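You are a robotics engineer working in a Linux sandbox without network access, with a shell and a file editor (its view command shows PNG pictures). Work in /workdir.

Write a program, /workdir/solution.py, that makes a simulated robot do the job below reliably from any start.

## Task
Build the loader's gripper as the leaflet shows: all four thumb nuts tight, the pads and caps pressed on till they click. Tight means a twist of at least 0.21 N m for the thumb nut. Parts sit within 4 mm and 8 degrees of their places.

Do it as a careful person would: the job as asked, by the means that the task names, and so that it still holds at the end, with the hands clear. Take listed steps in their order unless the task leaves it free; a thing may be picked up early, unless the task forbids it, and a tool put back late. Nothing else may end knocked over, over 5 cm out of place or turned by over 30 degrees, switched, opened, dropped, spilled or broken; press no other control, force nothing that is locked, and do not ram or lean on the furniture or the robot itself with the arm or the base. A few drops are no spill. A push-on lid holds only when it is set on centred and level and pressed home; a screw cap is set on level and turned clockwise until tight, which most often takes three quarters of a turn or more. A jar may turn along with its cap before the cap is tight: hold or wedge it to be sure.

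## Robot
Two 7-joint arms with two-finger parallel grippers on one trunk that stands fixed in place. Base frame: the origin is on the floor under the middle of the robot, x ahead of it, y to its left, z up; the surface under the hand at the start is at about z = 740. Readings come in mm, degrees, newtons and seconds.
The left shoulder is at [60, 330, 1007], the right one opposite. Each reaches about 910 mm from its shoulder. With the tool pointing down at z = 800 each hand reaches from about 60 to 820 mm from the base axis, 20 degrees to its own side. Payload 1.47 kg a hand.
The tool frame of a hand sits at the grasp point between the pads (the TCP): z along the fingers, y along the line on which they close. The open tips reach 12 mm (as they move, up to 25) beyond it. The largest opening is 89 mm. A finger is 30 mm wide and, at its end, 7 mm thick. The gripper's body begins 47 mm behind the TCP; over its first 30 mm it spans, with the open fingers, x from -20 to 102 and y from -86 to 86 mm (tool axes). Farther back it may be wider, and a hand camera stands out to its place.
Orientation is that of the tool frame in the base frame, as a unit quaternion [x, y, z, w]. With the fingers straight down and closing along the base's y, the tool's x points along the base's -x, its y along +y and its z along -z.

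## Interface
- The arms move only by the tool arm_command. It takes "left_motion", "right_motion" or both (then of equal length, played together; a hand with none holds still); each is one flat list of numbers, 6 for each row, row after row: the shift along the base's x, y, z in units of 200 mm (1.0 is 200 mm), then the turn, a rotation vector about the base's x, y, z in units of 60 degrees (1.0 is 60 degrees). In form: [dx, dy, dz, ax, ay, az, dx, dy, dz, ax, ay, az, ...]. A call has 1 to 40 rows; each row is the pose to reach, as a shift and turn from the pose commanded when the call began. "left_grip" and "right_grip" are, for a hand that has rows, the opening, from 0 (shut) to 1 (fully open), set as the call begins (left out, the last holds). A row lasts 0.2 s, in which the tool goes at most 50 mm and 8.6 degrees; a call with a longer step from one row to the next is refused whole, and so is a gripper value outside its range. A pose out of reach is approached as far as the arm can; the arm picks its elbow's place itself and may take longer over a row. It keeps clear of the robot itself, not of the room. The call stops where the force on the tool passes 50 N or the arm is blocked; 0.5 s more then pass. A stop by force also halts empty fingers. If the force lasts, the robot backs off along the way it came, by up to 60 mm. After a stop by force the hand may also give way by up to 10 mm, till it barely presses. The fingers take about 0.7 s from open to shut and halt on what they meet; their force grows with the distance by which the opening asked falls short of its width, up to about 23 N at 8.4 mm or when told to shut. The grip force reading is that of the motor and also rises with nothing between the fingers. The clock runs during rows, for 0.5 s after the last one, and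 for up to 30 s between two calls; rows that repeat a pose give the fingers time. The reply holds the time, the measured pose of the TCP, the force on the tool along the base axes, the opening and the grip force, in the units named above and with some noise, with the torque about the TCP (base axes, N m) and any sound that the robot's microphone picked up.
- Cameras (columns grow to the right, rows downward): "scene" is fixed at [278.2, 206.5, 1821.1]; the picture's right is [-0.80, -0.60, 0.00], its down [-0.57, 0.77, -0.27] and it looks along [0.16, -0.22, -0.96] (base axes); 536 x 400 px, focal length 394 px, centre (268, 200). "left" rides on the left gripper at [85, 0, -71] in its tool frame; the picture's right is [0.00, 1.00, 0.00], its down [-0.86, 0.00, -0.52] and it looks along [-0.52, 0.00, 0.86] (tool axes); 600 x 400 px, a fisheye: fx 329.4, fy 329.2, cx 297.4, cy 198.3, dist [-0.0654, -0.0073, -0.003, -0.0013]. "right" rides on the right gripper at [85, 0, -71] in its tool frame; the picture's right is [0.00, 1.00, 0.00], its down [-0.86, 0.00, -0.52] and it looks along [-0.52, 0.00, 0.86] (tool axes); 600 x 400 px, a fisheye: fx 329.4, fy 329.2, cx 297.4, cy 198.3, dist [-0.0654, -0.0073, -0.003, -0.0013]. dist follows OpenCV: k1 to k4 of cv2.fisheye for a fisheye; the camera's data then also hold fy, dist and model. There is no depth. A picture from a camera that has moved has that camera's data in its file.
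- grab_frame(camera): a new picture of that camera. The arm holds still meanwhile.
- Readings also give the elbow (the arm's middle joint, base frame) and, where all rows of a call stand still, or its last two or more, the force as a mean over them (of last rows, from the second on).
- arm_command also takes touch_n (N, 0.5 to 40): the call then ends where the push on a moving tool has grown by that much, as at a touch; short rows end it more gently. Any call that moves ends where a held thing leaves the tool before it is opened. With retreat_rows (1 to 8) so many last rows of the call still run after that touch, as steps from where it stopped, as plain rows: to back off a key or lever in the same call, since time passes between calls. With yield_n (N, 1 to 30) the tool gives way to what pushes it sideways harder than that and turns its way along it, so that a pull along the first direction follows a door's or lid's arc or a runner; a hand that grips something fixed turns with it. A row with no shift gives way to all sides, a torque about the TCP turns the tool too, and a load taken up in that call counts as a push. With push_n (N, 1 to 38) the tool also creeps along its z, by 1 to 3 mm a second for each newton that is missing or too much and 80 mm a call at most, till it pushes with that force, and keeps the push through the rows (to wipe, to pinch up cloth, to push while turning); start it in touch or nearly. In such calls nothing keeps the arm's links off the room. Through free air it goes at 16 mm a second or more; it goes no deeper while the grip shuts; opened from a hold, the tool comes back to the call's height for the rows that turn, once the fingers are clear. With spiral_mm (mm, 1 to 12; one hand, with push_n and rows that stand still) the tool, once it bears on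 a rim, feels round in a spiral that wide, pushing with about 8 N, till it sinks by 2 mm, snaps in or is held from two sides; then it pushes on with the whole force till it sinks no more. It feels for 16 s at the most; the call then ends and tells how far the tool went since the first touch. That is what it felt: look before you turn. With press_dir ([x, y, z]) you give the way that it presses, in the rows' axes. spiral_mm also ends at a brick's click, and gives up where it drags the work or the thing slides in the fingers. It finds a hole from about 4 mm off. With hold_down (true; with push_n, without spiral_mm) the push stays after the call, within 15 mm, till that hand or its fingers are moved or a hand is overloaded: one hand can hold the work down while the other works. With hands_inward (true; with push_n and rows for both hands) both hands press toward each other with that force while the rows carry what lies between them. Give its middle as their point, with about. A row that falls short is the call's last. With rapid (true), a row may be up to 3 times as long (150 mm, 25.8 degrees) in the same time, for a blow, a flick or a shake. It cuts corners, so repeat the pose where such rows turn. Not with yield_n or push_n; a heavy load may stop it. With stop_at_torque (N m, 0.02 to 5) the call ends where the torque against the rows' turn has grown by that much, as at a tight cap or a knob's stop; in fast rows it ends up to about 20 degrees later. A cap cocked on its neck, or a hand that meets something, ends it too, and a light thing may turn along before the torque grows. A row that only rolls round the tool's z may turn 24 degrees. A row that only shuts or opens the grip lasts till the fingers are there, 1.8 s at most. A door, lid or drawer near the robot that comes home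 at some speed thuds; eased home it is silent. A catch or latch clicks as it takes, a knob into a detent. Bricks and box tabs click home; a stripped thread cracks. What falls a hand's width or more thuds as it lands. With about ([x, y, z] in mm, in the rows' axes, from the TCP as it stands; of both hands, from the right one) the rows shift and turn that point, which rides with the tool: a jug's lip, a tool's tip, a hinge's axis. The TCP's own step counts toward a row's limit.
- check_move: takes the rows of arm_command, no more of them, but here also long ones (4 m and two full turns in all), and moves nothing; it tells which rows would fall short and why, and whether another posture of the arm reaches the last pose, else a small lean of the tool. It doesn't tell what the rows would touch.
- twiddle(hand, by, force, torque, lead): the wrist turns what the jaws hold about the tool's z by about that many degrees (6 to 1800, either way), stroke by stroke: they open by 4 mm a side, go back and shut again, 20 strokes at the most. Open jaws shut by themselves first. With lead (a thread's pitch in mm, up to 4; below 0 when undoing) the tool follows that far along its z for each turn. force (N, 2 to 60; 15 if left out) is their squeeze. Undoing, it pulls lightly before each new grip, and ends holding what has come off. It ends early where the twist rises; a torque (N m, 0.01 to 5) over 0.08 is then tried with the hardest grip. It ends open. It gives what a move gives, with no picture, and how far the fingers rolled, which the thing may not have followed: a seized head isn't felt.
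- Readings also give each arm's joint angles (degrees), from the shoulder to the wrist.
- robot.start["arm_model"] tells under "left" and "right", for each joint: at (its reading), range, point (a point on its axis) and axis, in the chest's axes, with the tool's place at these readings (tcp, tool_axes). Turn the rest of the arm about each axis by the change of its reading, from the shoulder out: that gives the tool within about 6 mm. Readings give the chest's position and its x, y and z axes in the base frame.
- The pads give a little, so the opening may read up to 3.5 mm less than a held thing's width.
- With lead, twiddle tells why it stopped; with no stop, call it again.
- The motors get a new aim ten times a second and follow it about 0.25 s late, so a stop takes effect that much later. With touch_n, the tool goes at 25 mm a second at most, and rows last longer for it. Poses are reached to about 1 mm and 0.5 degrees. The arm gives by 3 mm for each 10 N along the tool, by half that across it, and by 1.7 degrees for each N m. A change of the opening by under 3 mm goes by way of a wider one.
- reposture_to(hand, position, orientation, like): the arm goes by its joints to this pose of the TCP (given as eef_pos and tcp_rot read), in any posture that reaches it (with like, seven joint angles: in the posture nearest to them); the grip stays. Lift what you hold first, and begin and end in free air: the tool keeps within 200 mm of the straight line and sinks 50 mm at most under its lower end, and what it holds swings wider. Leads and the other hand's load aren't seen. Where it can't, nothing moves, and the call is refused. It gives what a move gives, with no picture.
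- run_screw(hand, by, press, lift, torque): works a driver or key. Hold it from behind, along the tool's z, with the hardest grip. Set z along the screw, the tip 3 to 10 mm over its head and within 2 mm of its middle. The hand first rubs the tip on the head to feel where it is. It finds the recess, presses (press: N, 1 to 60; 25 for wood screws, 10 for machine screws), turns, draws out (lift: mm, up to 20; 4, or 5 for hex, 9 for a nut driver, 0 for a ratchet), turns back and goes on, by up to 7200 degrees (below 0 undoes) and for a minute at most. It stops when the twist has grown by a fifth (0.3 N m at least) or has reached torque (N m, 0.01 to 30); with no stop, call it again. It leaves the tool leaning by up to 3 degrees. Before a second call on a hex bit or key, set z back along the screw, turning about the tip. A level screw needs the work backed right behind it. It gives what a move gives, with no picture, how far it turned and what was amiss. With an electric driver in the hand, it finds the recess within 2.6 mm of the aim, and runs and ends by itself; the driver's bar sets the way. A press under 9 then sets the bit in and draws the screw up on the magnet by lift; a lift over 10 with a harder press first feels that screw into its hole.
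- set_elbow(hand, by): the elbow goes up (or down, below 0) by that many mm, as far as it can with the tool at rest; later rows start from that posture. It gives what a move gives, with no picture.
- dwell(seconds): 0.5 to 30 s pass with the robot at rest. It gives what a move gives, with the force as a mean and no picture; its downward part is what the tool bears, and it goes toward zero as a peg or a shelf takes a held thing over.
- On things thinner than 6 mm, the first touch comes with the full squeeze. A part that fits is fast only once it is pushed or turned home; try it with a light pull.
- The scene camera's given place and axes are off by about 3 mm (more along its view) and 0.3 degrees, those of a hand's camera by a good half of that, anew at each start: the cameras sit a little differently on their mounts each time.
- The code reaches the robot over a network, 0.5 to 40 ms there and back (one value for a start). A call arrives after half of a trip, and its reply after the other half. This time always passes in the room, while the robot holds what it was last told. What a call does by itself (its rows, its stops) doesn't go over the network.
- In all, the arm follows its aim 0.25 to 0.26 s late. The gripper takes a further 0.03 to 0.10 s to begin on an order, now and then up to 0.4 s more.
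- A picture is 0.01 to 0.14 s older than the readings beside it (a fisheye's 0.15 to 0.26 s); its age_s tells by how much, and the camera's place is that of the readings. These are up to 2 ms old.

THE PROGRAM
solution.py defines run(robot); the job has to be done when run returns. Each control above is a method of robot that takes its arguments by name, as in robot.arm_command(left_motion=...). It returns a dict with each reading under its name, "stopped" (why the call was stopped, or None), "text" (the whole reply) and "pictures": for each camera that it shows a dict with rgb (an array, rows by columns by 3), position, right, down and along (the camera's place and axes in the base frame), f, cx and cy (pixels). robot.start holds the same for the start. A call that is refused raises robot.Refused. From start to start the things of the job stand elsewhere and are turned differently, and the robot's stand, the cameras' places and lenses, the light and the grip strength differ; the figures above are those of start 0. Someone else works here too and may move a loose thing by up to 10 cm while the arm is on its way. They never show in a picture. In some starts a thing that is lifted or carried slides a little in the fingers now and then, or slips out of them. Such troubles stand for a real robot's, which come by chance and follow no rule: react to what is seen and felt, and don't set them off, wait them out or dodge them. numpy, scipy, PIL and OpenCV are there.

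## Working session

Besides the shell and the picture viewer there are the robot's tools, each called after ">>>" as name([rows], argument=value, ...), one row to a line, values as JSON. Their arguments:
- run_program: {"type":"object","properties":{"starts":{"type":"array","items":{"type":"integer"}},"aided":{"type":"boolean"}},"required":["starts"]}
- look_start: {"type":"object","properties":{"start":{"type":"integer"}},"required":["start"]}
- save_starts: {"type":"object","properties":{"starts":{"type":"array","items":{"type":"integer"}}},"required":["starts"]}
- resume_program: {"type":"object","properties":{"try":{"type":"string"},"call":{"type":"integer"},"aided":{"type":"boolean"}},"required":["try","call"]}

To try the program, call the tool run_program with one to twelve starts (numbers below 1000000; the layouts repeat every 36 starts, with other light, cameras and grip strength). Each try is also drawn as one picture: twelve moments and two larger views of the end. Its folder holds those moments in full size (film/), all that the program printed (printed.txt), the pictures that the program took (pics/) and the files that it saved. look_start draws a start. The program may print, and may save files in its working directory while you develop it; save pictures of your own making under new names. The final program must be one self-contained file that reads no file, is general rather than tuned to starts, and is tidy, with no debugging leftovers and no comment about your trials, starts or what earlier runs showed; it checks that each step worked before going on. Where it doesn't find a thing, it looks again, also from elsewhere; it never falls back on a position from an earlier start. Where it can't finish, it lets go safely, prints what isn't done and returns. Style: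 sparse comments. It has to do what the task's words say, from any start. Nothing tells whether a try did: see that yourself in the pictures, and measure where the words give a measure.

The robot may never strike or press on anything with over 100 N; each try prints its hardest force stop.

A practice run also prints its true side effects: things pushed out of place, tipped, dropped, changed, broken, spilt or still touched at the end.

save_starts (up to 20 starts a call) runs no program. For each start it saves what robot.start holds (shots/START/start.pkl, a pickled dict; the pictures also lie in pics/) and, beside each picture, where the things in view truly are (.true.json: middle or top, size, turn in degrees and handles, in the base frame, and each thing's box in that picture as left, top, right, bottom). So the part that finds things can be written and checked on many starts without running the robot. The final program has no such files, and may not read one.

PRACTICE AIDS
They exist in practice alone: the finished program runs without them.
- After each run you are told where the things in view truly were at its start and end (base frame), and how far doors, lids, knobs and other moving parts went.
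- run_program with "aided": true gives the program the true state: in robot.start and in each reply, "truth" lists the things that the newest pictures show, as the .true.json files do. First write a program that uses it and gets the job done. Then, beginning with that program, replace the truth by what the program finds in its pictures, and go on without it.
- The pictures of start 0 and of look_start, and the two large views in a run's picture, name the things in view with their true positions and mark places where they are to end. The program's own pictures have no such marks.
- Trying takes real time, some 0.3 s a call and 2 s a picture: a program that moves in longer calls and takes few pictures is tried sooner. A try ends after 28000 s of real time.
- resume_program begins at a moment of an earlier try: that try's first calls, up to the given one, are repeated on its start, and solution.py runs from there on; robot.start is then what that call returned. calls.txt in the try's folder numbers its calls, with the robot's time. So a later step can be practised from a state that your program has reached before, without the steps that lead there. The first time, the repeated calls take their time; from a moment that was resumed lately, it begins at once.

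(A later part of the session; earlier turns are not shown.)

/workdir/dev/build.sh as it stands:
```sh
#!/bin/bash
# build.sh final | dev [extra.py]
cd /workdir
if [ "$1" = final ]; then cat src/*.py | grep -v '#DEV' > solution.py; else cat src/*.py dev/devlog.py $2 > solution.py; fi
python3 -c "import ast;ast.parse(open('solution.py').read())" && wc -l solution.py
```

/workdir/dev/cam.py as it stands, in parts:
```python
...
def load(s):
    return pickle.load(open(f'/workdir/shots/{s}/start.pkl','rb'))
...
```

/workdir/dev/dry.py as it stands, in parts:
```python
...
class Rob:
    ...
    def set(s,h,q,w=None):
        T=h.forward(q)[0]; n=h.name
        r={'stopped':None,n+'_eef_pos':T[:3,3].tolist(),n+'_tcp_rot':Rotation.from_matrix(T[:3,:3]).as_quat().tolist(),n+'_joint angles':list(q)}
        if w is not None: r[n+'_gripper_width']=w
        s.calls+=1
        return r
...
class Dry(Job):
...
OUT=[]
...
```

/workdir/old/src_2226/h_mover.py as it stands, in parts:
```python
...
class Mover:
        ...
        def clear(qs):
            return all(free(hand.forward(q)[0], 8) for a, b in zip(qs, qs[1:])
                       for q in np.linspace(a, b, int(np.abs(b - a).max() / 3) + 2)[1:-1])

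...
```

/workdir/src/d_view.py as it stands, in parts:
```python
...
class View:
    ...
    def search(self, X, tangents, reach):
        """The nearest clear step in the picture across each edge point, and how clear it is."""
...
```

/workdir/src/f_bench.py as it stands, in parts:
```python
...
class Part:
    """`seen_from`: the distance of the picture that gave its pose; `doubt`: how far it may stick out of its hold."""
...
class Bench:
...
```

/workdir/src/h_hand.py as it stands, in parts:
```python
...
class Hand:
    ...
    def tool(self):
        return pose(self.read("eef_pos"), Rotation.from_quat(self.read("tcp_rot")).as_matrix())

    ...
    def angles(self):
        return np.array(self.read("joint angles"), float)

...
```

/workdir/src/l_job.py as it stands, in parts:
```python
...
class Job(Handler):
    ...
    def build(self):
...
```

```bash
cd /workdir; cat src/f_bench.py src/g_stray.py
```

```text
# ---------------------------------------------------------------- what is where on the bench

class Trouble(Exception):
    """A step didn't work out; it may be tried afresh."""


class Refusal(Trouble):
    """The robot wouldn't take a call."""


class NoWay(Trouble):
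    """The arm can't get there without touching something."""


class Dropped(Trouble):
    """The held part has left the fingers."""


class Missing(Trouble):
    """A search of the whole bench hasn't turned the part up."""


class Unseen(Trouble):
    """A part felt right, but the pictures don't show it in its seat."""


class Part:
    """`seen_from`: the distance of the picture that gave its pose; `doubt`: how far it may stick out of its hold."""

    def __init__(self, kind, T, seen_from=np.inf):
        self.kind, self.T, self.seen_from, self.doubt = kind, T, seen_from, 0.0
        self.solids, self.kit = SHAPES[kind], KIT[kind]

    def thing(self):
        return self.solids, self.T

    def centre(self):
        return apply(self.T, middle(self.solids))

    def clearance(self, things):
        return gap(apply(self.T, skin(self.solids)), things)

    def overlaps(self, other):
        return apart(self.centre(), other.centre()) < 12 or self.clearance([other.thing()]) < -2

    def play(self, shift, spin, rise=0.0):
        return shift, shift, rise, 0, 0, spin * bool(self.kit.period or 20 < tilt_of(self.T) < 160)


def flipped(solids, T, way=(180, 0, 0)):
    """The pose turned over about the middle of the part's body."""
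    centre = middle(solids if solids[0].round_as else solids[:1])
    return T @ pose(centre, turn(way)) @ pose(-centre)


class Bench:
    def __init__(self, views):
        self.loose, self.fitted, self.pictures, self.misleading, self.last_seen = [], [], [], [], None
        plans = [Plan(v, v.table, (150, -700), (1350, 700), 3.0) for v in views]
        hits = [T for p in plans for _, T in p.find("fixture", FIXTURE, [np.eye(4)], [range(-105, -70, 5)], anywhere=True)[:1]]
        hit = best_fit(views, FIXTURE, hits, ON_TABLE) if hits else None
        if not hit or hit.support < 0.35:
            raise Missing("the fixture isn't in sight")
        self.base = hit.T
        self.find_leaflet(views)

    def find_leaflet(self, views):
        plans = [Plan(v, v.table, (150, -700), (1350, 700), 4.0) for v in views]
        bare = np.float32(np.any([p.masks["table"] for p in plans], axis=0))
        foot, play = [block(0, 100, -215, 215, 0, 0.1)], np.array([28, 70])
        _, self.leaflet = max((plans[0].slide(foot, self.base @ flat(0, 230, 0, yaw), 1 - bare, bare, play)
                               for yaw in range(66, 115, 2)), key=lambda hit: hit[0])

    def built(self, without=None):
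        return [(FIXTURE, self.base)] + [p.thing() for p in self.fitted if p is not without]

    def things(self, without=None):
        return self.built(without) + [(LEAFLET, self.leaflet)] + [p.thing() for p in self.loose if p is not without]

    def upright(self):
        return [(LEAFLET, self.leaflet), (WALLS, self.base)]

    def obstacles(self, without=None):
        return self.things(without) + [(WALLS, self.base)]

    def on_table(self, p, margin=0.0):
        return TABLE_TOP.distance(apply(inverse(self.base), p)) < -margin

    def in_sight(self, view, part):
        """The share of the part that this picture can show."""
        X = apply(part.T, np.vstack([s.points[::2] for s in part.solids]))
        ok = view.inside(view.project(X), 8) & ~view.hidden(X, view.covers, 1.0)
        return float((ok & ~view.hidden(X, self.things(part), -0.5)).mean())

    def confirm(self, plan, part):
        """Refit a loose part in this picture; False if it isn't there."""
        view, others = plan.view, self.things(part)
        far = np.linalg.norm(part.centre() - view.eye)
        reaches = (10, 6, 3, 2, 1.5) if far < 0.7 * part.seen_from else (4, 2, 1.5)
        T, support, _ = fit([view], part.solids, part.T, part.play(5, 5), others, reaches)
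        if support < 0.5 or plan.share(part.kind, part.solids, T, others) < 0.4:
            return False
        if far < 1.3 * part.seen_from:
            part.T, part.seen_from = T, far
        return True

    def study(self, view, centre, radius, step):
        """Bring the list of loose parts up to date around a point; gives those that the picture shows."""
        plan = Plan(view, view.table, centre[:2] - radius, centre[:2] + radius, step)
        shown = []
        for part in [p for p in self.loose if np.abs(p.centre() - centre)[:2].max() < radius - 40]:
            sight = self.in_sight(view, part)
            if sight > 0.45 and self.confirm(plan, part):
                shown.append(part)
            elif sight > 0.8 and np.linalg.norm(part.centre() - view.eye) < max(1.5 * part.seen_from, 350):
                note('gone', part.kind, part.T[:3, 3])  #DEV
                self.lose(part)
        for kind, kit in KIT.items():
            if sum(p.kind == kind for p in self.fitted) == kit.count:
                continue
            yaws = np.arange(0, kit.period, 5 if kind == "finger lever" else 10) if kit.period else [0]
            for score, T in plan.find(kind, SHAPES[kind], [np.eye(4)], [yaws], self.things()):
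                part = Part(kind, T, np.linalg.norm(T[:3, 3] - view.eye))
                twins = [T, T @ flat(0, 0, 0, 180)] if kind == "cover plate" else [T]
                part.T, support, _ = best_fit([view], part.solids, twins, part.play(20, 20), self.things(), (8, 5, 3, 2, 1.5))
                rivals = [p for p in self.loose if part.overlaps(p)]
                if any(p in shown or p.seen_from < part.seen_from for p in rivals):
                    continue
                needed = 0.8 if any(apart(part.centre(), p) < 12 for p in self.misleading) else max(0.6, 1.25 - score)
                if score > 0.4 and support > needed and self.in_sight(view, part) > 0.6 and self.on_table(part.centre(), 10):
                    note('new', kind, part.T[:3, 3], heading(part.T[:, 0]), score, support, len(rivals))  #DEV
                    self.loose = [p for p in self.loose if p not in rivals] + [part]
                    shown.append(part)
        return shown

    def lose(self, part):
        self.loose, self.fitted = ([p for p in parts if p is not part] for parts in (self.loose, self.fitted))
        self.last_seen = part.centre()

    def distrust(self, part):
        self.lose(part)
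        self.misleading.append(part.centre())

    def turned_over(self, view, part):
        """Whether a round part that was taken to be upright stands on its head."""
        if part.kit.period or part.kit.reversible or tilt_of(part.T) > 1:
            return False
        hits = [fit([view], part.solids, T, part.play(2, 0), self.things(part)) for T in (part.T, flipped(part.solids, part.T))]
        note('over', part.kind, [round(merit(h)) for h in hits])  #DEV
        return merit(hits[1]) > merit(hits[0]) + 3

    def seated(self, views, part):
        """Whether the pictures show a part at its pose, which is brought up to date."""
        hit = max((fit(views, part.solids, raised(part.T, h), part.play(0.7, 2, 1), self.things(part)) for h in (0, 3, 6)), key=merit)
        shift = hit.T[:3, 3] - part.T[:3, 3]
        note('seated', part.kind, shift, (inverse(self.base) @ hit.T)[:2, 3], heading((inverse(self.base) @ hit.T)[:, 0]), hit.support, hit.count)  #DEV
        if hit.support < 0.5 or abs(shift[2]) > 2 or np.hypot(*shift[:2]) > 2.5:
            return False
        part.T = raised(hit.T, -shift[2])
        return True

    def levers(self):
        return [p for p in self.fitted if p.kind == "finger lever"]

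    def refit_lever(self, views, lever, within):
        """Find a fitted lever's swing, up to so many degrees from what it was; False if the pictures don't show it."""
        hit = max((fit(views, lever.solids, lever.T @ flat(0, 0, 0, angle), (0.3, 0.3, 0, 0, 0, 2), self.things(lever),
                       (4, 2, 1.5), pivot=lever.T[:3, 3]) for angle in range(-within, within + 1, 2)), key=merit)
        note('lever', (inverse(self.base) @ hit.T)[:2, 3], heading((inverse(self.base) @ hit.T)[:, 0]), hit.support)  #DEV
        if hit.support > 0.45:
            lever.T = hit.T
        return hit.support > 0.45

    def missing(self):
        return [kind for kind, kit in KIT.items() if sum(p.kind == kind for p in self.loose + self.fitted) < kit.count]


def calibrate(views, base):
    """Fit the fixture's pose and both hand cameras' errors together; also gives the share of its edges that is found."""
    guesses = [shifted(base, [x, y, 0]) for x, y in product(range(-16, 17, 8), repeat=2)]
    base, names = best_fit(views[::2], FIXTURE, guesses, ON_TABLE, (), (9, 5, 3)).T, sorted({v.name for v in views})
    prior = np.array([5, 5, 2] + [1.8, 1.8, 1.8, 0.2, 0.2, 0.2] * len(names))
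    scatter = [4, 4, 0.2] + [3, 3, 3, 0, 0, 0] * len(names)

    def place(x):
        for view in views:
            view.correct(x[3 + 6 * names.index(view.name):][:6])
        return moved(base, np.r_[x[:2], 0, 0, 0, x[2]], base[:3, 3])

    def settle(x):
        for reach in (14, 9, 6, 6, 4, 4, 2.5, 1.5, 1.5):
            T, seen = place(x), []
            for view in views:
                P, t = view.edges(FIXTURE, T)
                if len(P) > 3:
                    seen.append((view, P, *view.search(apply(T, P), t @ T[:3, :3].T, reach)))

            def residuals(y):
                M = place(y)
                return np.concatenate([((v.project(apply(M, P)) - q) * n).sum(1) for v, P, q, n, _ in seen])

            x, _, _ = solve(residuals, np.concatenate([s[-1] for s in seen]) * 0.3, x, prior, reach / 3)
        T = place(x)
        return min(fit([v for v in views if v.name == name], FIXTURE, T, ON_TABLE, (), (1.5,)).support for name in names), x

    random, (support, x) = np.random.default_rng(0), settle(0 * prior)
    for _ in range(25):
        if support < 0.62:
            note('recalibrate', support)  #DEV
            support, x = max((support, x), settle(random.normal(0, scatter)), key=lambda hit: hit[0])
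    note('calibrated', x, support)  #DEV
    return place(x), {name: x[3 + 6 * i:][:6] for i, name in enumerate(names)}, support


# ---------------------------------------------------------------- finding a part that has fallen

GREY = ("slide rail", "air cylinder", "finger lever", "thumb nut")
YELLOW = ("flanged bush", "spacer sleeve")


def balanced(view, bare):
    colours = log_colours(view) - view.table
    bare = bare & (np.abs(colours[..., :2]).max(2) < 0.06)
    return colours - np.median(colours[bare], axis=0) if bare.mean() > 0.02 else colours


class Clue:
    """What a picture tells of a stray part: for each pixel from 1 (it shows there) to -1 (it does not)."""

    def __init__(self, view, bench, kind):
        self.view, things = view, bench.things()
        self.points, which = view.trace(things + view.covers)
        self.depth = np.linalg.norm(self.points - view.eye, axis=2)
        family = next((f for f in (GREY, YELLOW) if kind in f), (kind,))
        similar = [SHAPES[k] for k in family] + [LEAFLET] + [FIXTURE] * (kind in GREY)
        alike = np.isin(which, [i for i, (solids, _) in enumerate(things) if any(solids is s for s in similar)])
        table = (which < 0) & bench.on_table(self.points, 6)
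        alike = grown(alike | ((which < 0) & ~table), 3)
        colours = balanced(view, table)
        own = colour_masks(colours)[kind]
        self.sign = np.where(own, np.float32(~alike), -1.0).astype(np.float32)
        for old in bench.pictures:
            if kind in GREY and old.name == view.name and np.linalg.norm(old.eye - view.eye) < 8:
                before, window = old.sample(balanced(old, table), old.project(self.points))[..., 2], np.ones((3, 3))
                lighter, darker = colours[..., 2] - cv2.dilate(before, window), cv2.erode(before, window) - colours[..., 2]
                change, open_ = darker if kind == "thumb nut" else lighter, own & alike & (which >= 0)
                strong = max(0.15, 0.55 * cv2.medianBlur(change * open_, 5).max()) if kind == "thumb nut" else 0.15
                self.sign[open_] = np.select([change > strong, np.maximum(lighter, darker) > 0.1], [1, 0.1], -0.25)[open_]
        pixels = np.dstack(np.meshgrid(np.arange(which.shape[1]), np.arange(which.shape[0])))
        self.sign[grown(which >= len(things), 5) | ~view.inside(pixels)] = 0

    def at(self, X):
        """The sign for each point in space, and whether the picture can show that point."""
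        uv = self.view.project(X)
        shown = self.view.inside(uv)
        u, v = np.rint(uv * shown[:, None]).astype(int).T
        shown &= np.linalg.norm(X - self.view.eye, axis=1) < self.depth[v, u] + 1
        return self.sign[v, u] * shown, shown

    def spots(self, area):
        """Places behind the patches that could be the part, with their size against that area."""
        patches = cv2.morphologyEx(np.uint8(self.sign > 0.5), cv2.MORPH_OPEN, np.ones((3, 3), np.uint8))
        count, labels = cv2.connectedComponents(cv2.dilate(patches, np.ones((5, 5), np.uint8)))
        for label in range(1, count):
            patch = (labels == label) & (patches > 0)
            size = np.sum((self.depth[patch] / self.view.focal[0]) ** 2) / area
            if size > 0.15:
                yield np.median(self.points[patch], axis=0), size


def suspects(clues, kind):
    """Places where these pictures suggest a stray part of this kind, the likeliest first."""
    solids = SHAPES[kind]
    a, b, c = np.sort(np.ptp(solids[0].corners, axis=0))
    spots = [(p, min(size, 1)) for clue in clues for p, size in clue.spots(0.5 * (a + b) * c)]
    places, near = [], 25 + 0.25 * c
    while spots:
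        weight, p = max(((sum(w for q, w in spots if apart(p, q) < near), p) for p, _ in spots), key=lambda s: s[0])
        group = [(q, w) for q, w in spots if apart(p, q) < near]
        spots = [(q, w) for q, w in spots if apart(p, q) >= near]
        p = np.average([q for q, _ in group], axis=0, weights=[w for _, w in group])
        watching = sum(clue.at((p + 12 * UP)[None])[1][0] for clue in clues)
        places.append((weight / (watching + 1), p))
    return [p for weight, p in sorted(places, key=lambda s: -s[0]) if weight > 0.12]


def likely_poses(clues, bench, kind, spot):
    """Poses in which the part fills the space where the pictures agree on it."""
    solids, random = SHAPES[kind], np.random.default_rng(0)
    centre, size = middle(solids), np.ptp(corners_of(solids), axis=0)
    half, step = 45 + 0.6 * size.max(), 1.2 + size.max() / 120
    low, high = np.r_[spot[:2] - half, TABLE - 3], np.r_[spot[:2] + half, spot[2] + 45 + 0.3 * size.max()]
    grid = np.stack(np.meshgrid(*(np.arange(a, b, step) for a, b in zip(low, high)), indexing="ij"), -1)
    X = grid.reshape(-1, 3)
    signs = np.array([clue.at(X)[0] for clue in clues])
    yes, no = np.maximum(signs, 0).sum(0), np.maximum(-signs, 0).sum(0)
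    field = (yes - 2 * no) / (yes + 2 * no + 1)
    field[X[:, 2] < TABLE - 1] = -1
    live = np.flatnonzero(field > -0.3)
    field[live[distances(X[live], bench.things(), 1) < -1]] = -1
    seeds = X[field > 0.5 * max(field.max(), 0.2)]
    if len(seeds) < 20:
        return []
    field = gaussian_filter(field.reshape(grid.shape[:3]), 0.7)
    cloud = centre + random.uniform(-0.5, 0.5, (20000, 3)) * (size + 12)
    depth = distances(cloud, [(solids, np.eye(4))], 10)
    inner, outer = cloud[(depth < -0.5) & (depth > -4)][:160] - centre, cloud[(depth > 2) & (depth < 6)][:160] - centre

    def scores(R, p):
        def values(points):
            cells = np.rint((points @ R.transpose(0, 2, 1) + (p - low)[:, None]) / step).astype(int)
            return field[tuple(np.clip(cells, 0, np.array(field.shape) - 1).transpose(2, 0, 1))]
        return values(inner).mean(1) - 0.5 * np.maximum(values(outer), 0).mean(1)

    R, p = Rotation.random(30000, random).as_matrix(), random.choice(seeds, 30000)
    score = scores(R, p)
    for keep, shift, spin in ((1000, 4, 10), (500, 2, 5), (300, 1, 2)):
        best = np.argsort(-score)[:keep]
        R, p, score = R[best], p[best], score[best]
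        for _ in range(20):
            turns = random.normal(0, spin, (keep, 3)) * np.minimum(1, 60 / np.roll([size, np.roll(size, 1)], 1, 1).max(0))
            R2, p2 = R @ Rotation.from_rotvec(turns, degrees=True).as_matrix(), p + random.normal(0, shift, (keep, 3))
            new = scores(R2, p2)
            better = new > score
            R[better], p[better], score[better] = R2[better], p2[better], new[better]
    note('likely', kind, float(score.max()))  #DEV
    return distinct(kind, [pose(p[i], R[i]) @ pose(-centre) for i in np.argsort(-score) if score[i] > 0.1], 40)


def distinct(kind, poses, most):
    kept = []
    for T in poses:
        if len(kept) < most and not any(same_place(kind, T, M, 2) for M in kept):
            kept.append(T)
    return kept


def same_place(kind, A, B, within):
    """Whether the part takes up the same space in both poses."""
    solids = SHAPES[kind]
    return distances(apply(A, corners_of(solids)), [(solids, B)]).max() < within


def pose_of(clues, bench, kind, spot):
    """The pose of a stray part of this kind near the spot, or None."""
    solids, kit, things = SHAPES[kind], KIT[kind], bench.things()
    views = sorted((clue.view for clue in clues if clue.at((spot + 12 * UP)[None])[1][0]), key=lambda v: np.linalg.norm(v.eye - spot))[:7]
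    long = np.eye(3)[np.ptp(solids[0].corners, axis=0).argmax()]
    ways = [long * angle for angle in range(0, 360, 45)] if kit.period else [(0, 0, 0), (180, 0, 0)]

    def ranked(starts, others, reaches):
        return sorted((fit(views, solids, T, (5, 5, 5, 15, 15, 15), others, reaches) for T in starts), key=merit, reverse=True)

    hits = ranked(likely_poses(clues, bench, kind, spot), (), (12, 7, 3))
    for _ in range(2):
        starts = [flipped(solids, T, way) for T in distinct(kind, [hit.T for hit in hits], 2 if kit.period else 6) for way in ways]
        hits = ranked(starts + [flipped(solids, T, (0, 0, 180)) for T in starts if kit.period == 360], things, (9, 5, 3, 2, 1.5))
    note('pose', kind, apply(hits[0].T, middle(solids)), tilt_of(hits[0].T), hits[0].support, hits[0].count, [(round(tilt_of(h.T)), round(merit(h))) for h in hits[:8]]) if hits else 0  #DEV
    if not hits or hits[0].support < 0.52 or hits[0].count < 60:
        return None
    return flipped(solids, hits[0].T) if kit.reversible and hits[0].T[2, 2] < 0 else hits[0].T
```

```bash
cd /workdir; cat dev/dry.py dev/devlog.py dev/common.py dev/endcheck.py dev/resume.sh dev/fn.sh dev/digest.sh; nproc; free -g
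```

```text
# kinematic dry run of the whole job without pictures: dry.py START...
from common import *
import common, time as tm, traceback
G=vars(common)
class Rob:
    class Refused(Exception): pass
    def __init__(s,d): s.start=d; s.calls=0; s.rows=0
    def set(s,h,q,w=None):
        T=h.forward(q)[0]; n=h.name
        r={'stopped':None,n+'_eef_pos':T[:3,3].tolist(),n+'_tcp_rot':Rotation.from_matrix(T[:3,:3]).as_quat().tolist(),n+'_joint angles':list(q)}
        if w is not None: r[n+'_gripper_width']=w
        s.calls+=1
        return r
    def reposture_to(s,hand,position,orientation,like): return s.set(s.job.hands[hand=='right'],np.array(like))
    def twiddle(s,hand,**k):
        h=s.job.hands[hand=='right']; r=s.set(h,h.angles(),36); r['stopped']='twist'; return r
    def arm_command(s,**k):
        n='left' if 'left_motion' in k else 'right'; h=s.job.hands[n=='right']
        rows=np.reshape(k[n+'_motion'],(-1,6))*[200,200,200,60,60,60]; q=h.angles(); T0=h.tool(); prev=T0
        assert len(rows)<=40
        for row in rows:
            T=moved(T0,row,T0[:3,3]); d=offset(prev,T); prev=T; s.rows+=1
            assert np.linalg.norm(d[:3])<=50 and np.linalg.norm(d[3:])<=8.6,('long row',d)
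            q2=h.refine(T,q)
            if q2 is None or (q2<h.limits[:,0]).any() or (q2>h.limits[:,1]).any(): OUT.append(f'SHORT {n[0]} {T[:3,3].round()} slack {h.slack(T):.0f} {None if q2 is None else q2.round()}')
            if q2 is not None: q=q2
            if s.job.elbow_room(h,q)<-3: OUT.append(f'ELBOW {s.job.elbow_room(h,q):.0f}')
        w=None
        if n+'_grip' in k: w=max(k[n+'_grip']*89,s.want)
        return s.set(h,q,w)
class Dry(Job):
    def close_on(s,hand,T,opening,width,slack):
        s.robot.want=width-2; super().close_on(hand,T,opening,width,slack); s.robot.want=0
    def sink(s,hand,S,marks,by,touch): hand.line(s.holding_at(hand,S))
    def press(s,*a): pass
    def hunt(s,kind):
        if kind in s.bench.missing() and s.lost is not None:
            p=s.lost; s.lost=None; s.bench.loose.append(p)
    def push_clear(s,part):
        a=part.T; super().push_clear(part); s.lost=part; OUT.append(f'shove {part.kind} {a[:2,3].round()}->{part.T[:2,3].round()} {angle_between(a,part.T):.0f}deg')
    def set_down(s,hand,finishers=()):
        part=hand.load; a=part.T[:2,3].round(); t=180-tilt_of(hand.aim); super().set_down(hand,finishers); s.lost=part if part.doubt else None
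        OUT.append(f'{part.kind}:{hand.name[0]}{t:.0f}deg {a}->{part.T[:2,3].round()}')
    def carry(s,hand,goal):
        r=super().carry(hand,goal)
        if not r: OUT.append(f'swing {hand.load.kind}')
        return r
class V:
    def __init__(s,h): s.tool=h.tool(); s.name=h.name; s.covers=[]
Hand.look=lambda h: V(h)
def fake():
    G['fit']=lambda views,solids,T,*a,**k: Fit(T,1.0,100)
    Bench.study=lambda b,*a: list(b.loose); Bench.turned_over=lambda *a: False; Bench.seated=lambda *a: True; Bench.refit_lever=lambda *a: True
def _note(*a):
    if a[0]=='TROUBLE': OUT.append('TROUBLE '+str(a[1]))
    if a[0]=='choose' and a[5]>8: OUT.append(f'{a[1]} cost {a[5]:.0f}')
G['note']=_note
OUT=[]
def setup(s):
    d=load(s); R=Rob(d); R.want=0; J=R.job=Dry(R); J.lost=None
    B=J.bench=Bench.__new__(Bench); B.base,B.leaflet,L=pickle.load(open(f'/tmp/bench{s}.pkl','rb')); B.loose=[]; B.fitted=[]; B.pictures=[]; B.misleading=[]; B.last_seen=None
    return J,B,R,L
fake()
if __name__=='__main__':
  for s in map(int,sys.argv[1:]):
    J,B,R,L=setup(s); OUT.clear(); t0=tm.process_time()
    try:
        for hand in sorted(J.hands,key=lambda h:h.side*h.aim[1,3]):
            v=J.round_fixture(hand)
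            if len(v)<4: OUT.append(f'{hand.name} {len(v)} views')
        B.loose=[Part(*x) for x in L]
        if B.missing(): OUT.append(f'missing {B.missing()}')
        J.build()
    except Exception: OUT.append(traceback.format_exc()[-700:])
    seen=[]; [seen.append(o) for o in OUT if o not in seen]
    print(s,B.base[:2,3].round(),f'{tm.process_time()-t0:.0f}s calls {R.calls} rows {R.rows}',seen[:14],flush=True)


import pickle, os
LOG = open('log.txt', 'w')
VIEWS = []
T0 = time.time()
NCALL = [0]
def note(*a):
    print(*[np.round(x, 2).tolist() if isinstance(x, np.ndarray) else (round(x, 2) if isinstance(x, float) else x) for x in a], file=LOG, flush=True)
def log_call(hand, control, arguments, reply):
    NCALL[0] += 1
    h = hand.name
    a = {k: (np.round(np.array(v[-6:]) * [200, 200, 200, 60, 60, 60], 1).tolist(), len(v) // 6) if k.endswith('motion') else (round(v, 2) if isinstance(v, float) else v) for k, v in arguments.items() if k not in ('like', 'orientation', 'position', 'hand')}
    extra = {k: v for k, v in reply.items() if not (k.startswith(('left_', 'right_', 'chest')) or k in ('t', 'text', 'pictures', 'stopped', 'truth') or 'joints allow' in k or k.startswith('stopped'))}
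    note(f'  #{NCALL[0]} t={reply.get("t")}', h[0], control[:4], a, '->', reply.get(h + '_eef_pos'), 'F', reply.get(h + '_contact_force'), 'M', reply.get(h + '_torque'), 'w', reply.get(h + '_gripper_width'), 'j3/7', [reply[h + '_joint angles'][i] for i in (2, 6)] if h + '_joint angles' in reply else '', (reply.get('stopped') or '').replace('the force on the tool changed by as much as was asked', 'TOUCH')[:200], extra or '')
def log_view(view, reply):
    NCALL[0] += 1
    view.n = NCALL[0]
    note(f'  #{NCALL[0]} look', view.name, view.tool[:3, 3])
    VIEWS.append(dict(n=view.n, name=view.name, tool=view.tool, truth=reply.get('truth')))
    pickle.dump(VIEWS, open('views.pkl', 'wb'))
def show(view, things, tag):
    s = 2
    im = cv2.resize((255 * (view.rgb / 255.) ** .8).astype(np.uint8), None, fx=s, fy=s, interpolation=cv2.INTER_CUBIC)
    for k, (solids, T) in enumerate(things):
        P, t = view.edges(solids, T, [x for j, x in enumerate(things) if j != k])
        for p in (view.project(apply(T, P)) + .5) * s - .5: cv2.circle(im, (int(p[0] * 16), int(p[1] * 16)), 9, (0, 255, 0) if k == 0 else (255, 0, 255), -1, cv2.LINE_AA, 4)
    cv2.imwrite(f'dbg_{getattr(view, "n", 0):03d}_{tag.replace(" ", "_")}.jpg', im[:, :, ::-1])

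def _part(p):
    return {k: v for k, v in vars(p).items() if k not in ('solids', 'kit')}
def _view(v):
    d = {k: x for k, x in vars(v).items() if k not in ('rgb', 'tone', 'covers')}
    d['jpg'] = cv2.imencode('.png', v.rgb)[1].tobytes()
    return d
def checkpoint(job, tag):
    b = job.bench
    state = dict(base=b.base, leaflet=b.leaflet, loose=[_part(p) for p in b.loose], fitted=[_part(p) for p in b.fitted],
        pictures=[_view(v) for v in b.pictures], last_seen=b.last_seen,
        hands=[{k: (_part(v) if isinstance(v, Part) else v) for k, v in vars(h).items() if k not in ('robot', 'readings')} for h in job.hands],
        readings={k: v for k, v in job.readings.items() if k not in ('pictures', 'truth')}, n=NCALL[0], tag=tag)
    os.makedirs('state', exist_ok=True)
    pickle.dump(state, open(f'state/{NCALL[0]:04d}.pkl', 'wb'))
    note('==', NCALL[0], tag, 'real', time.time() - T0, 'cpu', time.process_time())
def restore(robot, state):
    def part(d):
        p = Part(d['kind'], d['T']); vars(p).update(d); return p
    def view(d):
        v = View.__new__(View); vars(v).update(d)
        v.rgb = cv2.imdecode(np.frombuffer(d['jpg'], np.uint8), 1)
        v.tone = cv2.GaussianBlur(np.sqrt(v.rgb.astype(np.float32) + 8), (0, 0), 0.7)
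        v.covers = [(hand_solids(88.5), v.tool)]
        return v
    job = Job.__new__(Job); job.robot, job.readings, job.failed = robot, dict(state['readings']), []
    job.bench = b = Bench.__new__(Bench); b.base, b.leaflet = state['base'], state['leaflet']
    b.loose, b.fitted = [part(d) for d in state['loose']], [part(d) for d in state['fitted']]
    b.pictures, b.last_seen, b.misleading = [view(d) for d in state['pictures']], state['last_seen'], []
    job.hands = []
    for d in state['hands']:
        h = Hand.__new__(Hand); vars(h).update(d); h.robot, h.readings = robot, job.readings
        if h.load: h.load = part(h.load)
        job.hands.append(h)
    NCALL[0] = state['n']
    return job
_run = run
def run(robot):
    try:
        _run(robot)
    except Exception:
        import traceback
        note(traceback.format_exc())
        raise
    finally:
        note('END real', time.time() - T0, 'cpu', time.process_time())
import pickle,sys,json,glob,os
for _f in sorted(glob.glob('/workdir/src/[a-z]_*.py')): exec(compile(open(_f).read(),_f,'exec'))
from sheet import sheet
def load(s): return pickle.load(open(f'/workdir/shots/{s}/start.pkl','rb'))
def loadpic(path):
    p=json.load(open(path[:-4]+'.json')); p['rgb']=cv2.imread(path)[:,:,::-1].copy(); return p
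def truthpose(t):
    c=t['centre']; n=t['name']; T=flat(c[0],c[1],TABLE,t['yaw'])
    if n=='slide rail': T=T@flat(0,0,0,90)
    if n=='air cylinder': T=T@flat(-21,0)
    if n=='finger lever': T=T@flat(-59.5,0)
    return T
def truths(s,cam=None):
    seen={}
    for f in glob.glob(f'/workdir/shots/{s}/pics/*{cam or ""}.true.json'):
        for t in json.load(open(f))['things']:
            if cam is None or 'box' in t: seen[(t['name'],tuple(t['centre']))]=t
    return list(seen.values())
def draw(v,things,s=2,box=None,col=(0,255,0)):
    im=cv2.resize(v.rgb,None,fx=s,fy=s,interpolation=cv2.INTER_CUBIC); A=[]
    for solids,T in things:
        P,t=v.edges(solids,T); uv=v.project(apply(T,P)); A.append(uv)
        for p in (uv+0.5)*s-0.5: cv2.circle(im,(int(p[0]*16),int(p[1]*16)),10,col,-1,cv2.LINE_AA,4)
    if box:
        uv=np.vstack(A); a=np.maximum(((uv.min(0)-box)*s).astype(int),0); b=((uv.max(0)+box)*s).astype(int); im=im[a[1]:b[1],a[0]:b[0]]
    return im

QUIET=[True]
def note(*a):
    if not QUIET[0]: print(*[np.round(x,2).tolist() if isinstance(x,np.ndarray) else (round(x,2) if isinstance(x,float) else x) for x in a])
def show(*a): pass
def checkpoint(*a): pass
def log_call(*a): pass
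def log_view(*a): pass
def views_of(d):
    out=[]
    for c in ('left','right','scene'):
        v=View(d['pictures'][c],np.zeros(6)); v.name=c; v.table=table_colour(v)
        if c!='scene': v.covers=[(hand_solids(88.5),v.given@inverse(CAMERA))]
        out.append(v)
    return out
import re,ast
def run_views(run):
    """call number -> View, plus the log lines"""
    d=sorted(glob.glob(f'/workdir/runs/{run}*'))[0]; lines=open(d+'/log.txt').read().split('\n')
    pics=[f for f in sorted(glob.glob(d+'/pics/*.png'),key=lambda f:int(os.path.basename(f).split('_')[0])) if not os.path.basename(f).startswith('000')]
    fix={}; out={}; w={'l':88.5,'r':88.5}; k=0
    for l in lines:
        if l.startswith('calibrated'):
            x=np.array(ast.literal_eval(l[l.index('['):l.index(']')+1])); fix={'left':x[3:9],'right':x[9:15]}
    for l in lines:
        m=re.match(r'\s+#(\d+) t=\S+ (\w) .* w ([\d.]+) ',l)
        if m: w[m[2]]=float(m[3])
        m=re.match(r'\s+#(\d+) look (\w+)',l)
        if m:
            out[int(m[1])]=(pics[k],m[2],w[m[2][0]]); k+=1
    class Lazy(dict):
        def __missing__(s,n):
            f,name,op=out[n]; v=View(loadpic(f),fix.get(name,np.zeros(6))); v.name=name; v.n=n; v.tool=v.given@inverse(CAMERA); v.covers=[(hand_solids(op),v.tool)]
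            v.table=table_colour(View(loadpic(d+f'/pics/000_{name}.png'),np.zeros(6))); s[n]=v; return v
    V=Lazy(); V.all=sorted(out); V.dir=d
    return V,lines
import sys, glob, pickle, os, time
src = ''.join(open(f).read() for f in sorted(glob.glob('/workdir/src/*.py')))
os.makedirs('/tmp/ec', exist_ok=True); os.chdir('/tmp/ec')
exec(src + open('/workdir/dev/devlog.py').read())
for d in sorted(glob.glob('/workdir/runs/02[01]_*')):
    st = pickle.load(open(sorted(glob.glob(d + '/state/*.pkl'))[-1], 'rb'))
    job = restore(None, st); b = job.bench
    print(d[-11:], [round(job.askew(l), 1) for l in b.levers()], [p.kind for s, p in zip(job.steps(), b.fitted) if not job.in_place(s, p)], [round(job.askew(l), 1) for l in b.levers()])
#!/bin/bash
# resume.sh run call extra.py : extra.py defines go(job)
cd /workdir
d=$(ls -d runs/$1*); f=$d/state/$(printf %04d $2).pkl
{ cat $3; echo; echo "import base64"; echo "STATE = pickle.loads(base64.b64decode('$(base64 -w0 $f)'))"; echo "def run(robot):"; echo "    go(restore(robot, STATE))"; } > /tmp/extra.py
dev/build.sh dev /tmp/extra.py; echo $d
show () 
{ 
    f=runs/${RUN:-021}_start$1/log.txt;
    n=$(grep -n "$2" $f | sed -n "${3}p" | cut -d: -f1);
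    echo "--- $1 $3";
    sed -n "$((n-$4)),$((n+${5:-0}))p" $f | sed "s/'\(left\|right\)_motion'/m/; s/; the commanded pose.*//" | cut -c1-200
}
#!/bin/bash
for d in /workdir/runs/$1*; do echo "--- ${d##*/} $(grep -h '^END' $d/log.txt)"; python3 - $d/log.txt <<'PY'
import sys,re
out=[]
for l in open(sys.argv[1]):
    w=l.split()
    if not w: continue
    if w[0]=='==': step=' '.join(w[1:4]); continue
    if w[0]=='INJECT': out.append(f'\n  [{step}] INJ '+re.sub(r'\.\d+','',l[7:].strip()))
    elif w[0]=='TROUBLE': out.append('!'+l[8:48].strip().replace('the ',''))
    elif w[0]=='hunt': out.append('h')
    elif w[0]=='suspect': out.append('s')
    elif w[0]=='pose': m=re.search(r'\[(.*?)\] (\S+) (\S+) (\d+)',l); out.append('pose(%s t%.0f %s)'%(re.sub(r'\.\d+|,','',m[1]),float(m[2]),m[3]))
    elif w[0] in('shove','straighten','REFUSED','gone'): out.append(w[0]+(w[1] if w[0]=='straighten' else ''))
    elif w[0]=='clearing' : out.append('set'+str(round(float(w[4]))))
    elif w[0]=='slide': out.append('slide'+w[3])
print(' '.join(out))
PY
done
2
               total        used        free      shared  buff/cache   available
Mem:               3           0           3           0           0           3
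Swap:              0           0           0
```

```bash
cd /workdir; python3 - <<'E'
import json,glob
f=glob.glob('shots/14/pics/*scene*.true.json')[0]
d=json.load(open(f))
print(d.keys())
for t in d['things']: print({k:v for k,v in t.items() if k!='box'})
E
ls /tmp/bench* 2>/dev/null | head -3; grep -l "bench{" dev/*.py; ls shots | tr '\n' ' '; dev/build.sh final; python3 -m pyflakes solution.py 2>&1 | head
```

```text
dict_keys(['time_s', 'things'])
{'name': 'air cylinder', 'centre': [661.0, 392.0, 761.0], 'size': [110.0, 104.0, 42.0], 'yaw': -109.0, 'tilt': 0, 'foot_top_z': [740.0, 782.0]}
{'name': 'slide rail', 'centre': [445.0, -122.0, 745.0], 'size': [18.0, 90.0, 10.0], 'yaw': 5.0, 'tilt': 0, 'foot_top_z': [740.0, 750.0]}
{'name': 'flanged bush', 'centre': [468.0, 34.0, 751.0], 'size': [22.0, 22.0, 22.0], 'yaw': 32.0, 'tilt': 0, 'foot_top_z': [740.0, 762.0]}
{'name': 'finger lever', 'centre': [645.0, 226.0, 755.0], 'size': [205.0, 24.0, 30.0], 'yaw': 175.0, 'tilt': 0, 'foot_top_z': [740.0, 770.0]}
{'name': 'toggle link', 'centre': [508.0, -342.0, 746.0], 'size': [62.0, 18.0, 12.0], 'yaw': -110.0, 'tilt': 0, 'foot_top_z': [740.0, 752.0]}
{'name': 'spacer sleeve', 'centre': [780.0, -218.0, 749.0], 'size': [20.0, 20.0, 18.0], 'yaw': -94.0, 'tilt': 0, 'foot_top_z': [740.0, 758.0]}
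{'name': 'flanged bush', 'centre': [796.0, 211.0, 751.0], 'size': [22.0, 22.0, 22.0], 'yaw': 148.0, 'tilt': 0, 'foot_top_z': [740.0, 762.0]}
{'name': 'finger lever', 'centre': [485.0, -149.0, 755.0], 'size': [205.0, 24.0, 30.0], 'yaw': -90.0, 'tilt': 0, 'foot_top_z': [740.0, 770.0]}
{'name': 'toggle link', 'centre': [616.0, -432.0, 746.0], 'size': [62.0, 18.0, 12.0], 'yaw': -177.0, 'tilt': 0, 'foot_top_z': [740.0, 752.0]}
{'name': 'spacer sleeve', 'centre': [599.0, -491.0, 749.0], 'size': [20.0, 20.0, 18.0], 'yaw': -23.0, 'tilt': 0, 'foot_top_z': [740.0, 758.0]}
{'name': 'cover plate', 'centre': [801.0, -31.0, 745.0], 'size': [56.0, 104.0, 10.0], 'yaw': -177.0, 'tilt': 0, 'foot_top_z': [740.0, 750.0]}
{'name': 'jaw pad', 'centre': [469.0, -448.0, 751.0], 'size': [24.0, 24.0, 22.0], 'yaw': 38.0, 'tilt': 0, 'foot_top_z': [740.0, 762.0]}
{'name': 'port cap', 'centre': [568.0, -92.0, 753.0], 'size': [16.0, 16.0, 26.0], 'yaw': -123.0, 'tilt': 0, 'foot_top_z': [740.0, 766.0]}
{'name': 'jaw pad', 'centre': [765.0, -287.0, 751.0], 'size': [24.0, 24.0, 22.0], 'yaw': 85.0, 'tilt': 0, 'foot_top_z': [740.0, 762.0]}
{'name': 'port cap', 'centre': [555.0, 389.0, 753.0], 'size': [16.0, 16.0, 26.0], 'yaw': -18.0, 'tilt': 0, 'foot_top_z': [740.0, 766.0]}
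{'name': 'thumb nut', 'centre': [684.0, -333.0, 758.0], 'size': [28.0, 28.0, 36.0], 'yaw': 85.0, 'tilt': 0, 'foot_top_z': [740.0, 776.0]}
/tmp/bench0.pkl
/tmp/bench1.pkl
/tmp/bench10.pkl
dev/dry.py
0 1 10 11 12 13 14 15 16 17 18 19 2 3 4 5 5000 5001 5002 5003 5004 5005 5006 5007 5008 5009 5010 5011 5012 5013 5014 5015 5016 5017 5018 5019 6 6020 6021 6022 6023 6024 6025 6026 6027 6028 6029 6030 6031 6032 6033 6034 6035 6036 6037 6038 6039 7 7040 7041 7042 7043 7044 7045 7046 7047 7048 7049 7050 7051 7052 7053 7054 7055 7056 7057 7058 7059 8 9 2019 solution.py
python3.13: No module named pyflakes
```

```bash
cd /workdir; ls /tmp/bench*.pkl | wc -l; python3 - <<'E'
import glob,os,re,collections,pickle
L=collections.defaultdict(list)
for d in sorted(glob.glob('runs/*_start*')):
    s=int(re.search(r'start(\d+)',d)[1]); f=sorted(glob.glob(d+'/state/*.pkl'))
    if f:
        try:
            st=pickle.load(open(f[0],'rb'))
        except Exception as e: print(d,e); continue
        if st['tag']=='slide rail' and not st['fitted']: L[s%36].append((os.path.basename(d),len(st['loose'])))
for k in range(36): print(k,L[k])
E
```

```text
20
0 [('012_start0', 19), ('020_start0', 19)]
1 [('018_start1', 19), ('023_start397', 19)]
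2 [('013_start2', 19), ('016_start2', 19), ('023_start758', 19)]
3 [('018_start3', 19), ('023_start1119', 19)]
4 [('013_start4', 19), ('018_start4', 19), ('020_start4', 19)]
5 [('013_start5', 19), ('018_start5', 19), ('023_start1481', 19)]
6 [('013_start6', 19), ('018_start6', 19), ('023_start1842', 19)]
7 [('020_start7', 19), ('027_start5011', 19)]
8 [('016_start8', 19), ('023_start2204', 19)]
9 [('018_start9', 19), ('020_start9', 19), ('023_start4365', 19)]
10 [('018_start10', 19), ('023_start2566', 19)]
11 [('018_start11', 19), ('020_start11', 19)]
12 [('020_start12', 19)]
13 [('020_start13', 19)]
14 [('016_start14', 19), ('018_start14', 19), ('023_start2930', 19), ('027_start2930', 19), ('027_start5018', 19)]
15 [('020_start15', 19)]
16 [('020_start16', 19)]
17 [('020_start17', 19)]
18 [('018_start18', 19), ('020_start18', 19)]
19 [('018_start19', 19), ('020_start19', 19), ('023_start3295', 19)]
20 [('021_start20', 19)]
21 [('021_start21', 19)]
22 [('021_start22', 19)]
23 [('021_start23', 19), ('023_start4019', 19)]
24 [('021_start24', 19), ('023_start3660', 19)]
25 [('021_start25', 19)]
26 [('021_start26', 19)]
27 [('021_start27', 19)]
28 [('021_start28', 19)]
29 [('021_start29', 19), ('027_start7049', 19)]
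30 [('021_start30', 19)]
31 [('021_start31', 19)]
32 [('027_start5000', 19)]
33 [('027_start5001', 19)]
34 [('027_start5002', 19)]
35 [('027_start5003', 19)]
```

```bash
cd /workdir; mkdir -p dev/layouts; python3 - <<'E'
import glob,os,re,collections,pickle
L={}
for d in sorted(glob.glob('runs/*_start*')):
    s=int(re.search(r'start(\d+)',d)[1]); f=sorted(glob.glob(d+'/state/*.pkl'))
    if f and os.path.basename(d)>='020':
        st=pickle.load(open(f[0],'rb'))
        if st['tag']=='slide rail' and not st['fitted'] and '023_start2930' not in d: st['pictures']=[]; L[s%36]=st
print(sorted(L))
for k,st in L.items(): pickle.dump(st,open(f'dev/layouts/{k}.pkl','wb'))
print(st['hands'][0].keys(), st['loose'][0].keys())
E
cat > dev/mc.py <<'E'
# kinematic dry runs from recorded surveys: mc.py plain LAYOUT...
from dry import *
def state(k):
    st=pickle.load(open(f'/workdir/dev/layouts/{k}.pkl','rb')); R=Rob(None); R.want=0
    def part(d):
        p=Part(d['kind'],d['T']); vars(p).update(d); return p
    J=R.job=Dry.__new__(Dry); J.robot,J.readings,J.failed,J.lost=R,dict(st['readings']),[],None
    B=J.bench=Bench.__new__(Bench); B.base,B.leaflet=st['base'],st['leaflet']
    B.loose,B.fitted,B.pictures,B.misleading,B.last_seen=[part(d) for d in st['loose']],[],[],[],None
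    J.hands=[]
    for d in st['hands']:
        h=Hand.__new__(Hand); vars(h).update(d); h.robot,h.readings=R,J.readings; J.hands.append(h)
    for h in J.hands:
        J.readings.update(R.set(h,h.angles())); h.aim=h.tool()
    return J,B,R
if __name__=='__main__':
  for k in map(int,sys.argv[1:]):
    J,B,R=state(k); OUT.clear(); t0=tm.process_time()
    try: J.build()
    except Exception: OUT.append(traceback.format_exc()[-700:])
    seen=[]; [seen.append(o) for o in OUT if o not in seen]
    print(k,B.base[:2,3].round(),f'{tm.process_time()-t0:.0f}s calls {R.calls} rows {R.rows}',seen[:14],flush=True)
E
cd dev; timeout 300 python3 mc.py 33 14
```

```text
[0, 1, 2, 3, 4, 5, 6, 7, 8, 9, 10, 11, 12, 13, 14, 15, 16, 17, 18, 19, 20, 21, 22, 23, 24, 25, 26, 27, 28, 29, 30, 31, 32, 33, 34, 35]
dict_keys(['name', 'side', 'at', 'limits', 'points', 'axes', 'rest', 'shoulder', 'span', 'wrist_back', 'wrist_aside', 'home', 'fix', 'table', 'load', 'hold', 'width', 'snapped', 'aim', 'parked']) dict_keys(['kind', 'T', 'seen_from', 'doubt'])
The gripper is built.
33 [625.  25.] 34s calls 344 rows 716 ['toggle link:l22deg [757.  24.]->[465.  25.]', 'thumb nut:r22deg [790. -80.]->[ 706. -255.]']
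The gripper is built.
14 [675. -26.] 49s calls 408 rows 911 ['thumb nut:r0deg [ 710. -388.]->[515. 134.]', 'thumb nut:r0deg [ 684. -334.]->[515. 134.]', 'flanged bush:l15deg [796. 210.]->[724. 335.]', 'spacer sleeve:r8deg [ 780. -218.]->[ 696. -345.]', 'shove cover plate [800. -33.]->[782. -73.] 14deg', 'shove cover plate [782. -73.]->[786. -54.] 11deg', 'cover plate cost 20', 'cover plate:r23deg [786. -54.]->[485.  14.]', 'thumb nut:r22deg [ 849. -278.]->[ 666. -306.]']
```

```bash
cd /workdir; dev/build.sh final; grep -n "note(\|show(\|checkpoint\|log_" solution.py | head; cd dev; nohup python3 mc.py $(seq 0 35) > /tmp/plain36.txt 2>&1 &
```

```text
2019 solution.py
516:def log_colours(view):
524:    c = view.sample(log_colours(view), uv[view.inside(uv)][None])[0]
564:        colours = view.sample(log_colours(view), uv) - table
866:    colours = log_colours(view) - view.table
```

>>> run_program(starts=[9033,9035])

```text
start 9033: the program ran to its end; ended at 1560 s after 557 calls; force stops 0; side effects: none; picture: runs/028_start9033/film.png
truly, at the start (base frame, mm): air cylinder middle [756.0, 366.0, 761.0], turned -37.0 degrees; slide rail middle [462.0, 427.0, 745.0], turned -61.0 degrees; flanged bush middle [546.0, 385.0, 751.0], turned -93.0 degrees; finger lever middle [419.0, 168.0, 755.0], turned -91.0 degrees; toggle link middle [457.0, -80.0, 746.0], turned -37.0 degrees; spacer sleeve middle [740.0, -115.0, 749.0], turned -8.0 degrees; flanged bush middle [495.0, 69.0, 751.0], turned 107.0 degrees; finger lever middle [420.0, -302.0, 755.0], turned -79.0 degrees; toggle link middle [758.0, 23.0, 746.0], turned -90.0 degrees; spacer sleeve middle [603.0, -300.0, 749.0], turned 136.0 degrees; cover plate middle [740.0,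 -339.0, 745.0], turned 61.0 degrees; jaw pad middle [489.0, -309.0, 751.0], turned 98.0 degrees; port cap middle [593.0, 262.0, 753.0], turned 1.0 degrees; jaw pad middle [624.0, -217.0, 751.0], turned -164.0 degrees; port cap middle [502.0, 265.0, 753.0], turned 85.0 degrees; thumb nut middle [462.0, -142.0, 758.0], turned -1.0 degrees
truly, at the end (base frame, mm): air cylinder middle [624.0, 139.0, 793.0], turned -91.0 degrees; slide rail middle [625.0, -50.0, 777.0], turned -90.0 degrees; finger lever middle [656.0, -35.0, 797.0], turned -95.0 degrees; toggle link middle [650.0, 75.0, 800.0], turned -53.0 degrees; spacer sleeve middle [589.0, 24.0, 803.0], turned 6.0 degrees; flanged bush middle [589.0, 25.0, 783.0], turned 121.0 degrees; finger lever middle [594.0, -35.0, 797.0], turned -85.0 degrees; toggle link middle [599.0, 74.0, 800.0], turned 57.0 degrees; cover plate middle [625.0, 39.0, 817.0], turned -89.0 degrees; jaw pad middle [649.0, -125.0, 805.0], turned 107.0 degrees; port cap middle [625.0, 182.0, 817.0], turned 0.0 degrees; jaw pad middle [602.0, -125.0, 805.0], turned -99.0 degrees; port cap middle [624.0, 138.0, 817.0], turned 79.0 degrees; thumb nut middle [665.0, 160.0, 802.0], turned 110.0 degrees; thumb nut middle [661.0, 25.0, 840.0], turned 153.0 degrees; thumb nut middle [589.0, 25.0, 840.0], turned 43.0 degrees
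The gripper is built.

start 9035: the program ran to its end; ended at 1498 s after 519 calls; force stops 0; side effects: none; picture: runs/028_start9035/film.png
truly, at the start (base frame, mm): air cylinder middle [494.0, 353.0, 761.0], turned -169.0 degrees; slide rail middle [712.0, 101.0, 745.0], turned -160.0 degrees; flanged bush middle [417.0, 185.0, 751.0], turned -97.0 degrees; finger lever middle [392.0, 25.0, 755.0], turned -118.0 degrees; toggle link middle [704.0, -132.0, 746.0], turned -148.0 degrees; spacer sleeve middle [359.0, -517.0, 749.0], turned -10.0 degrees; flanged bush middle [494.0, 221.0, 751.0], turned 102.0 degrees; finger lever middle [479.0, -402.0, 755.0], turned 1.0 degrees; toggle link middle [411.0, -478.0, 746.0], turned -124.0 degrees; spacer sleeve middle [819.0, -314.0, 749.0], turned 63.0 degrees; cover plate middle [695.0, -341.0, 745.0], turned -82.0 degrees; jaw pad middle [468.0, -148.0, 751.0], turned -63.0 degrees; port cap middle [504.0, 149.0, 753.0], turned 53.0 degrees; jaw pad middle [526.0, -325.0, 751.0], turned -137.0 degrees; port cap middle [398.0, 255.0, 753.0], turned 46.0 degrees; thumb nut middle [505.0, -272.0, 758.0], turned -141.0 degrees
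truly, at the end (base frame, mm): air cylinder middle [575.0, 39.0, 793.0], turned -90.0 degrees; slide rail middle [576.0, -149.0, 777.0], turned -90.0 degrees; flanged bush middle [539.0, -75.0, 783.0], turned -111.0 degrees; finger lever middle [545.0, -134.0, 797.0], turned -85.0 degrees; toggle link middle [549.0, -25.0, 800.0], turned -125.0 degrees; spacer sleeve middle [611.0, -76.0, 803.0], turned 50.0 degrees; flanged bush middle [611.0, -75.0, 783.0], turned 90.0 degrees; finger lever middle [606.0, -135.0, 797.0], turned -95.0 degrees; toggle link middle [602.0, -25.0, 800.0], turned -55.0 degrees; spacer sleeve middle [539.0, -75.0, 803.0], turned -102.0 degrees; cover plate middle [576.0, -61.0, 817.0], turned -90.0 degrees; jaw pad middle [552.0, -224.0, 805.0], turned 2.0 degrees; port cap middle [576.0, 82.0, 817.0], turned 53.0 degrees; jaw pad middle [598.0, -225.0, 805.0], turned -127.0 degrees; port cap middle [575.0, 38.0, 817.0], turned 31.0 degrees; thumb nut middle [535.0, 60.0, 802.0], turned -136.0 degrees
The gripper is built.
```

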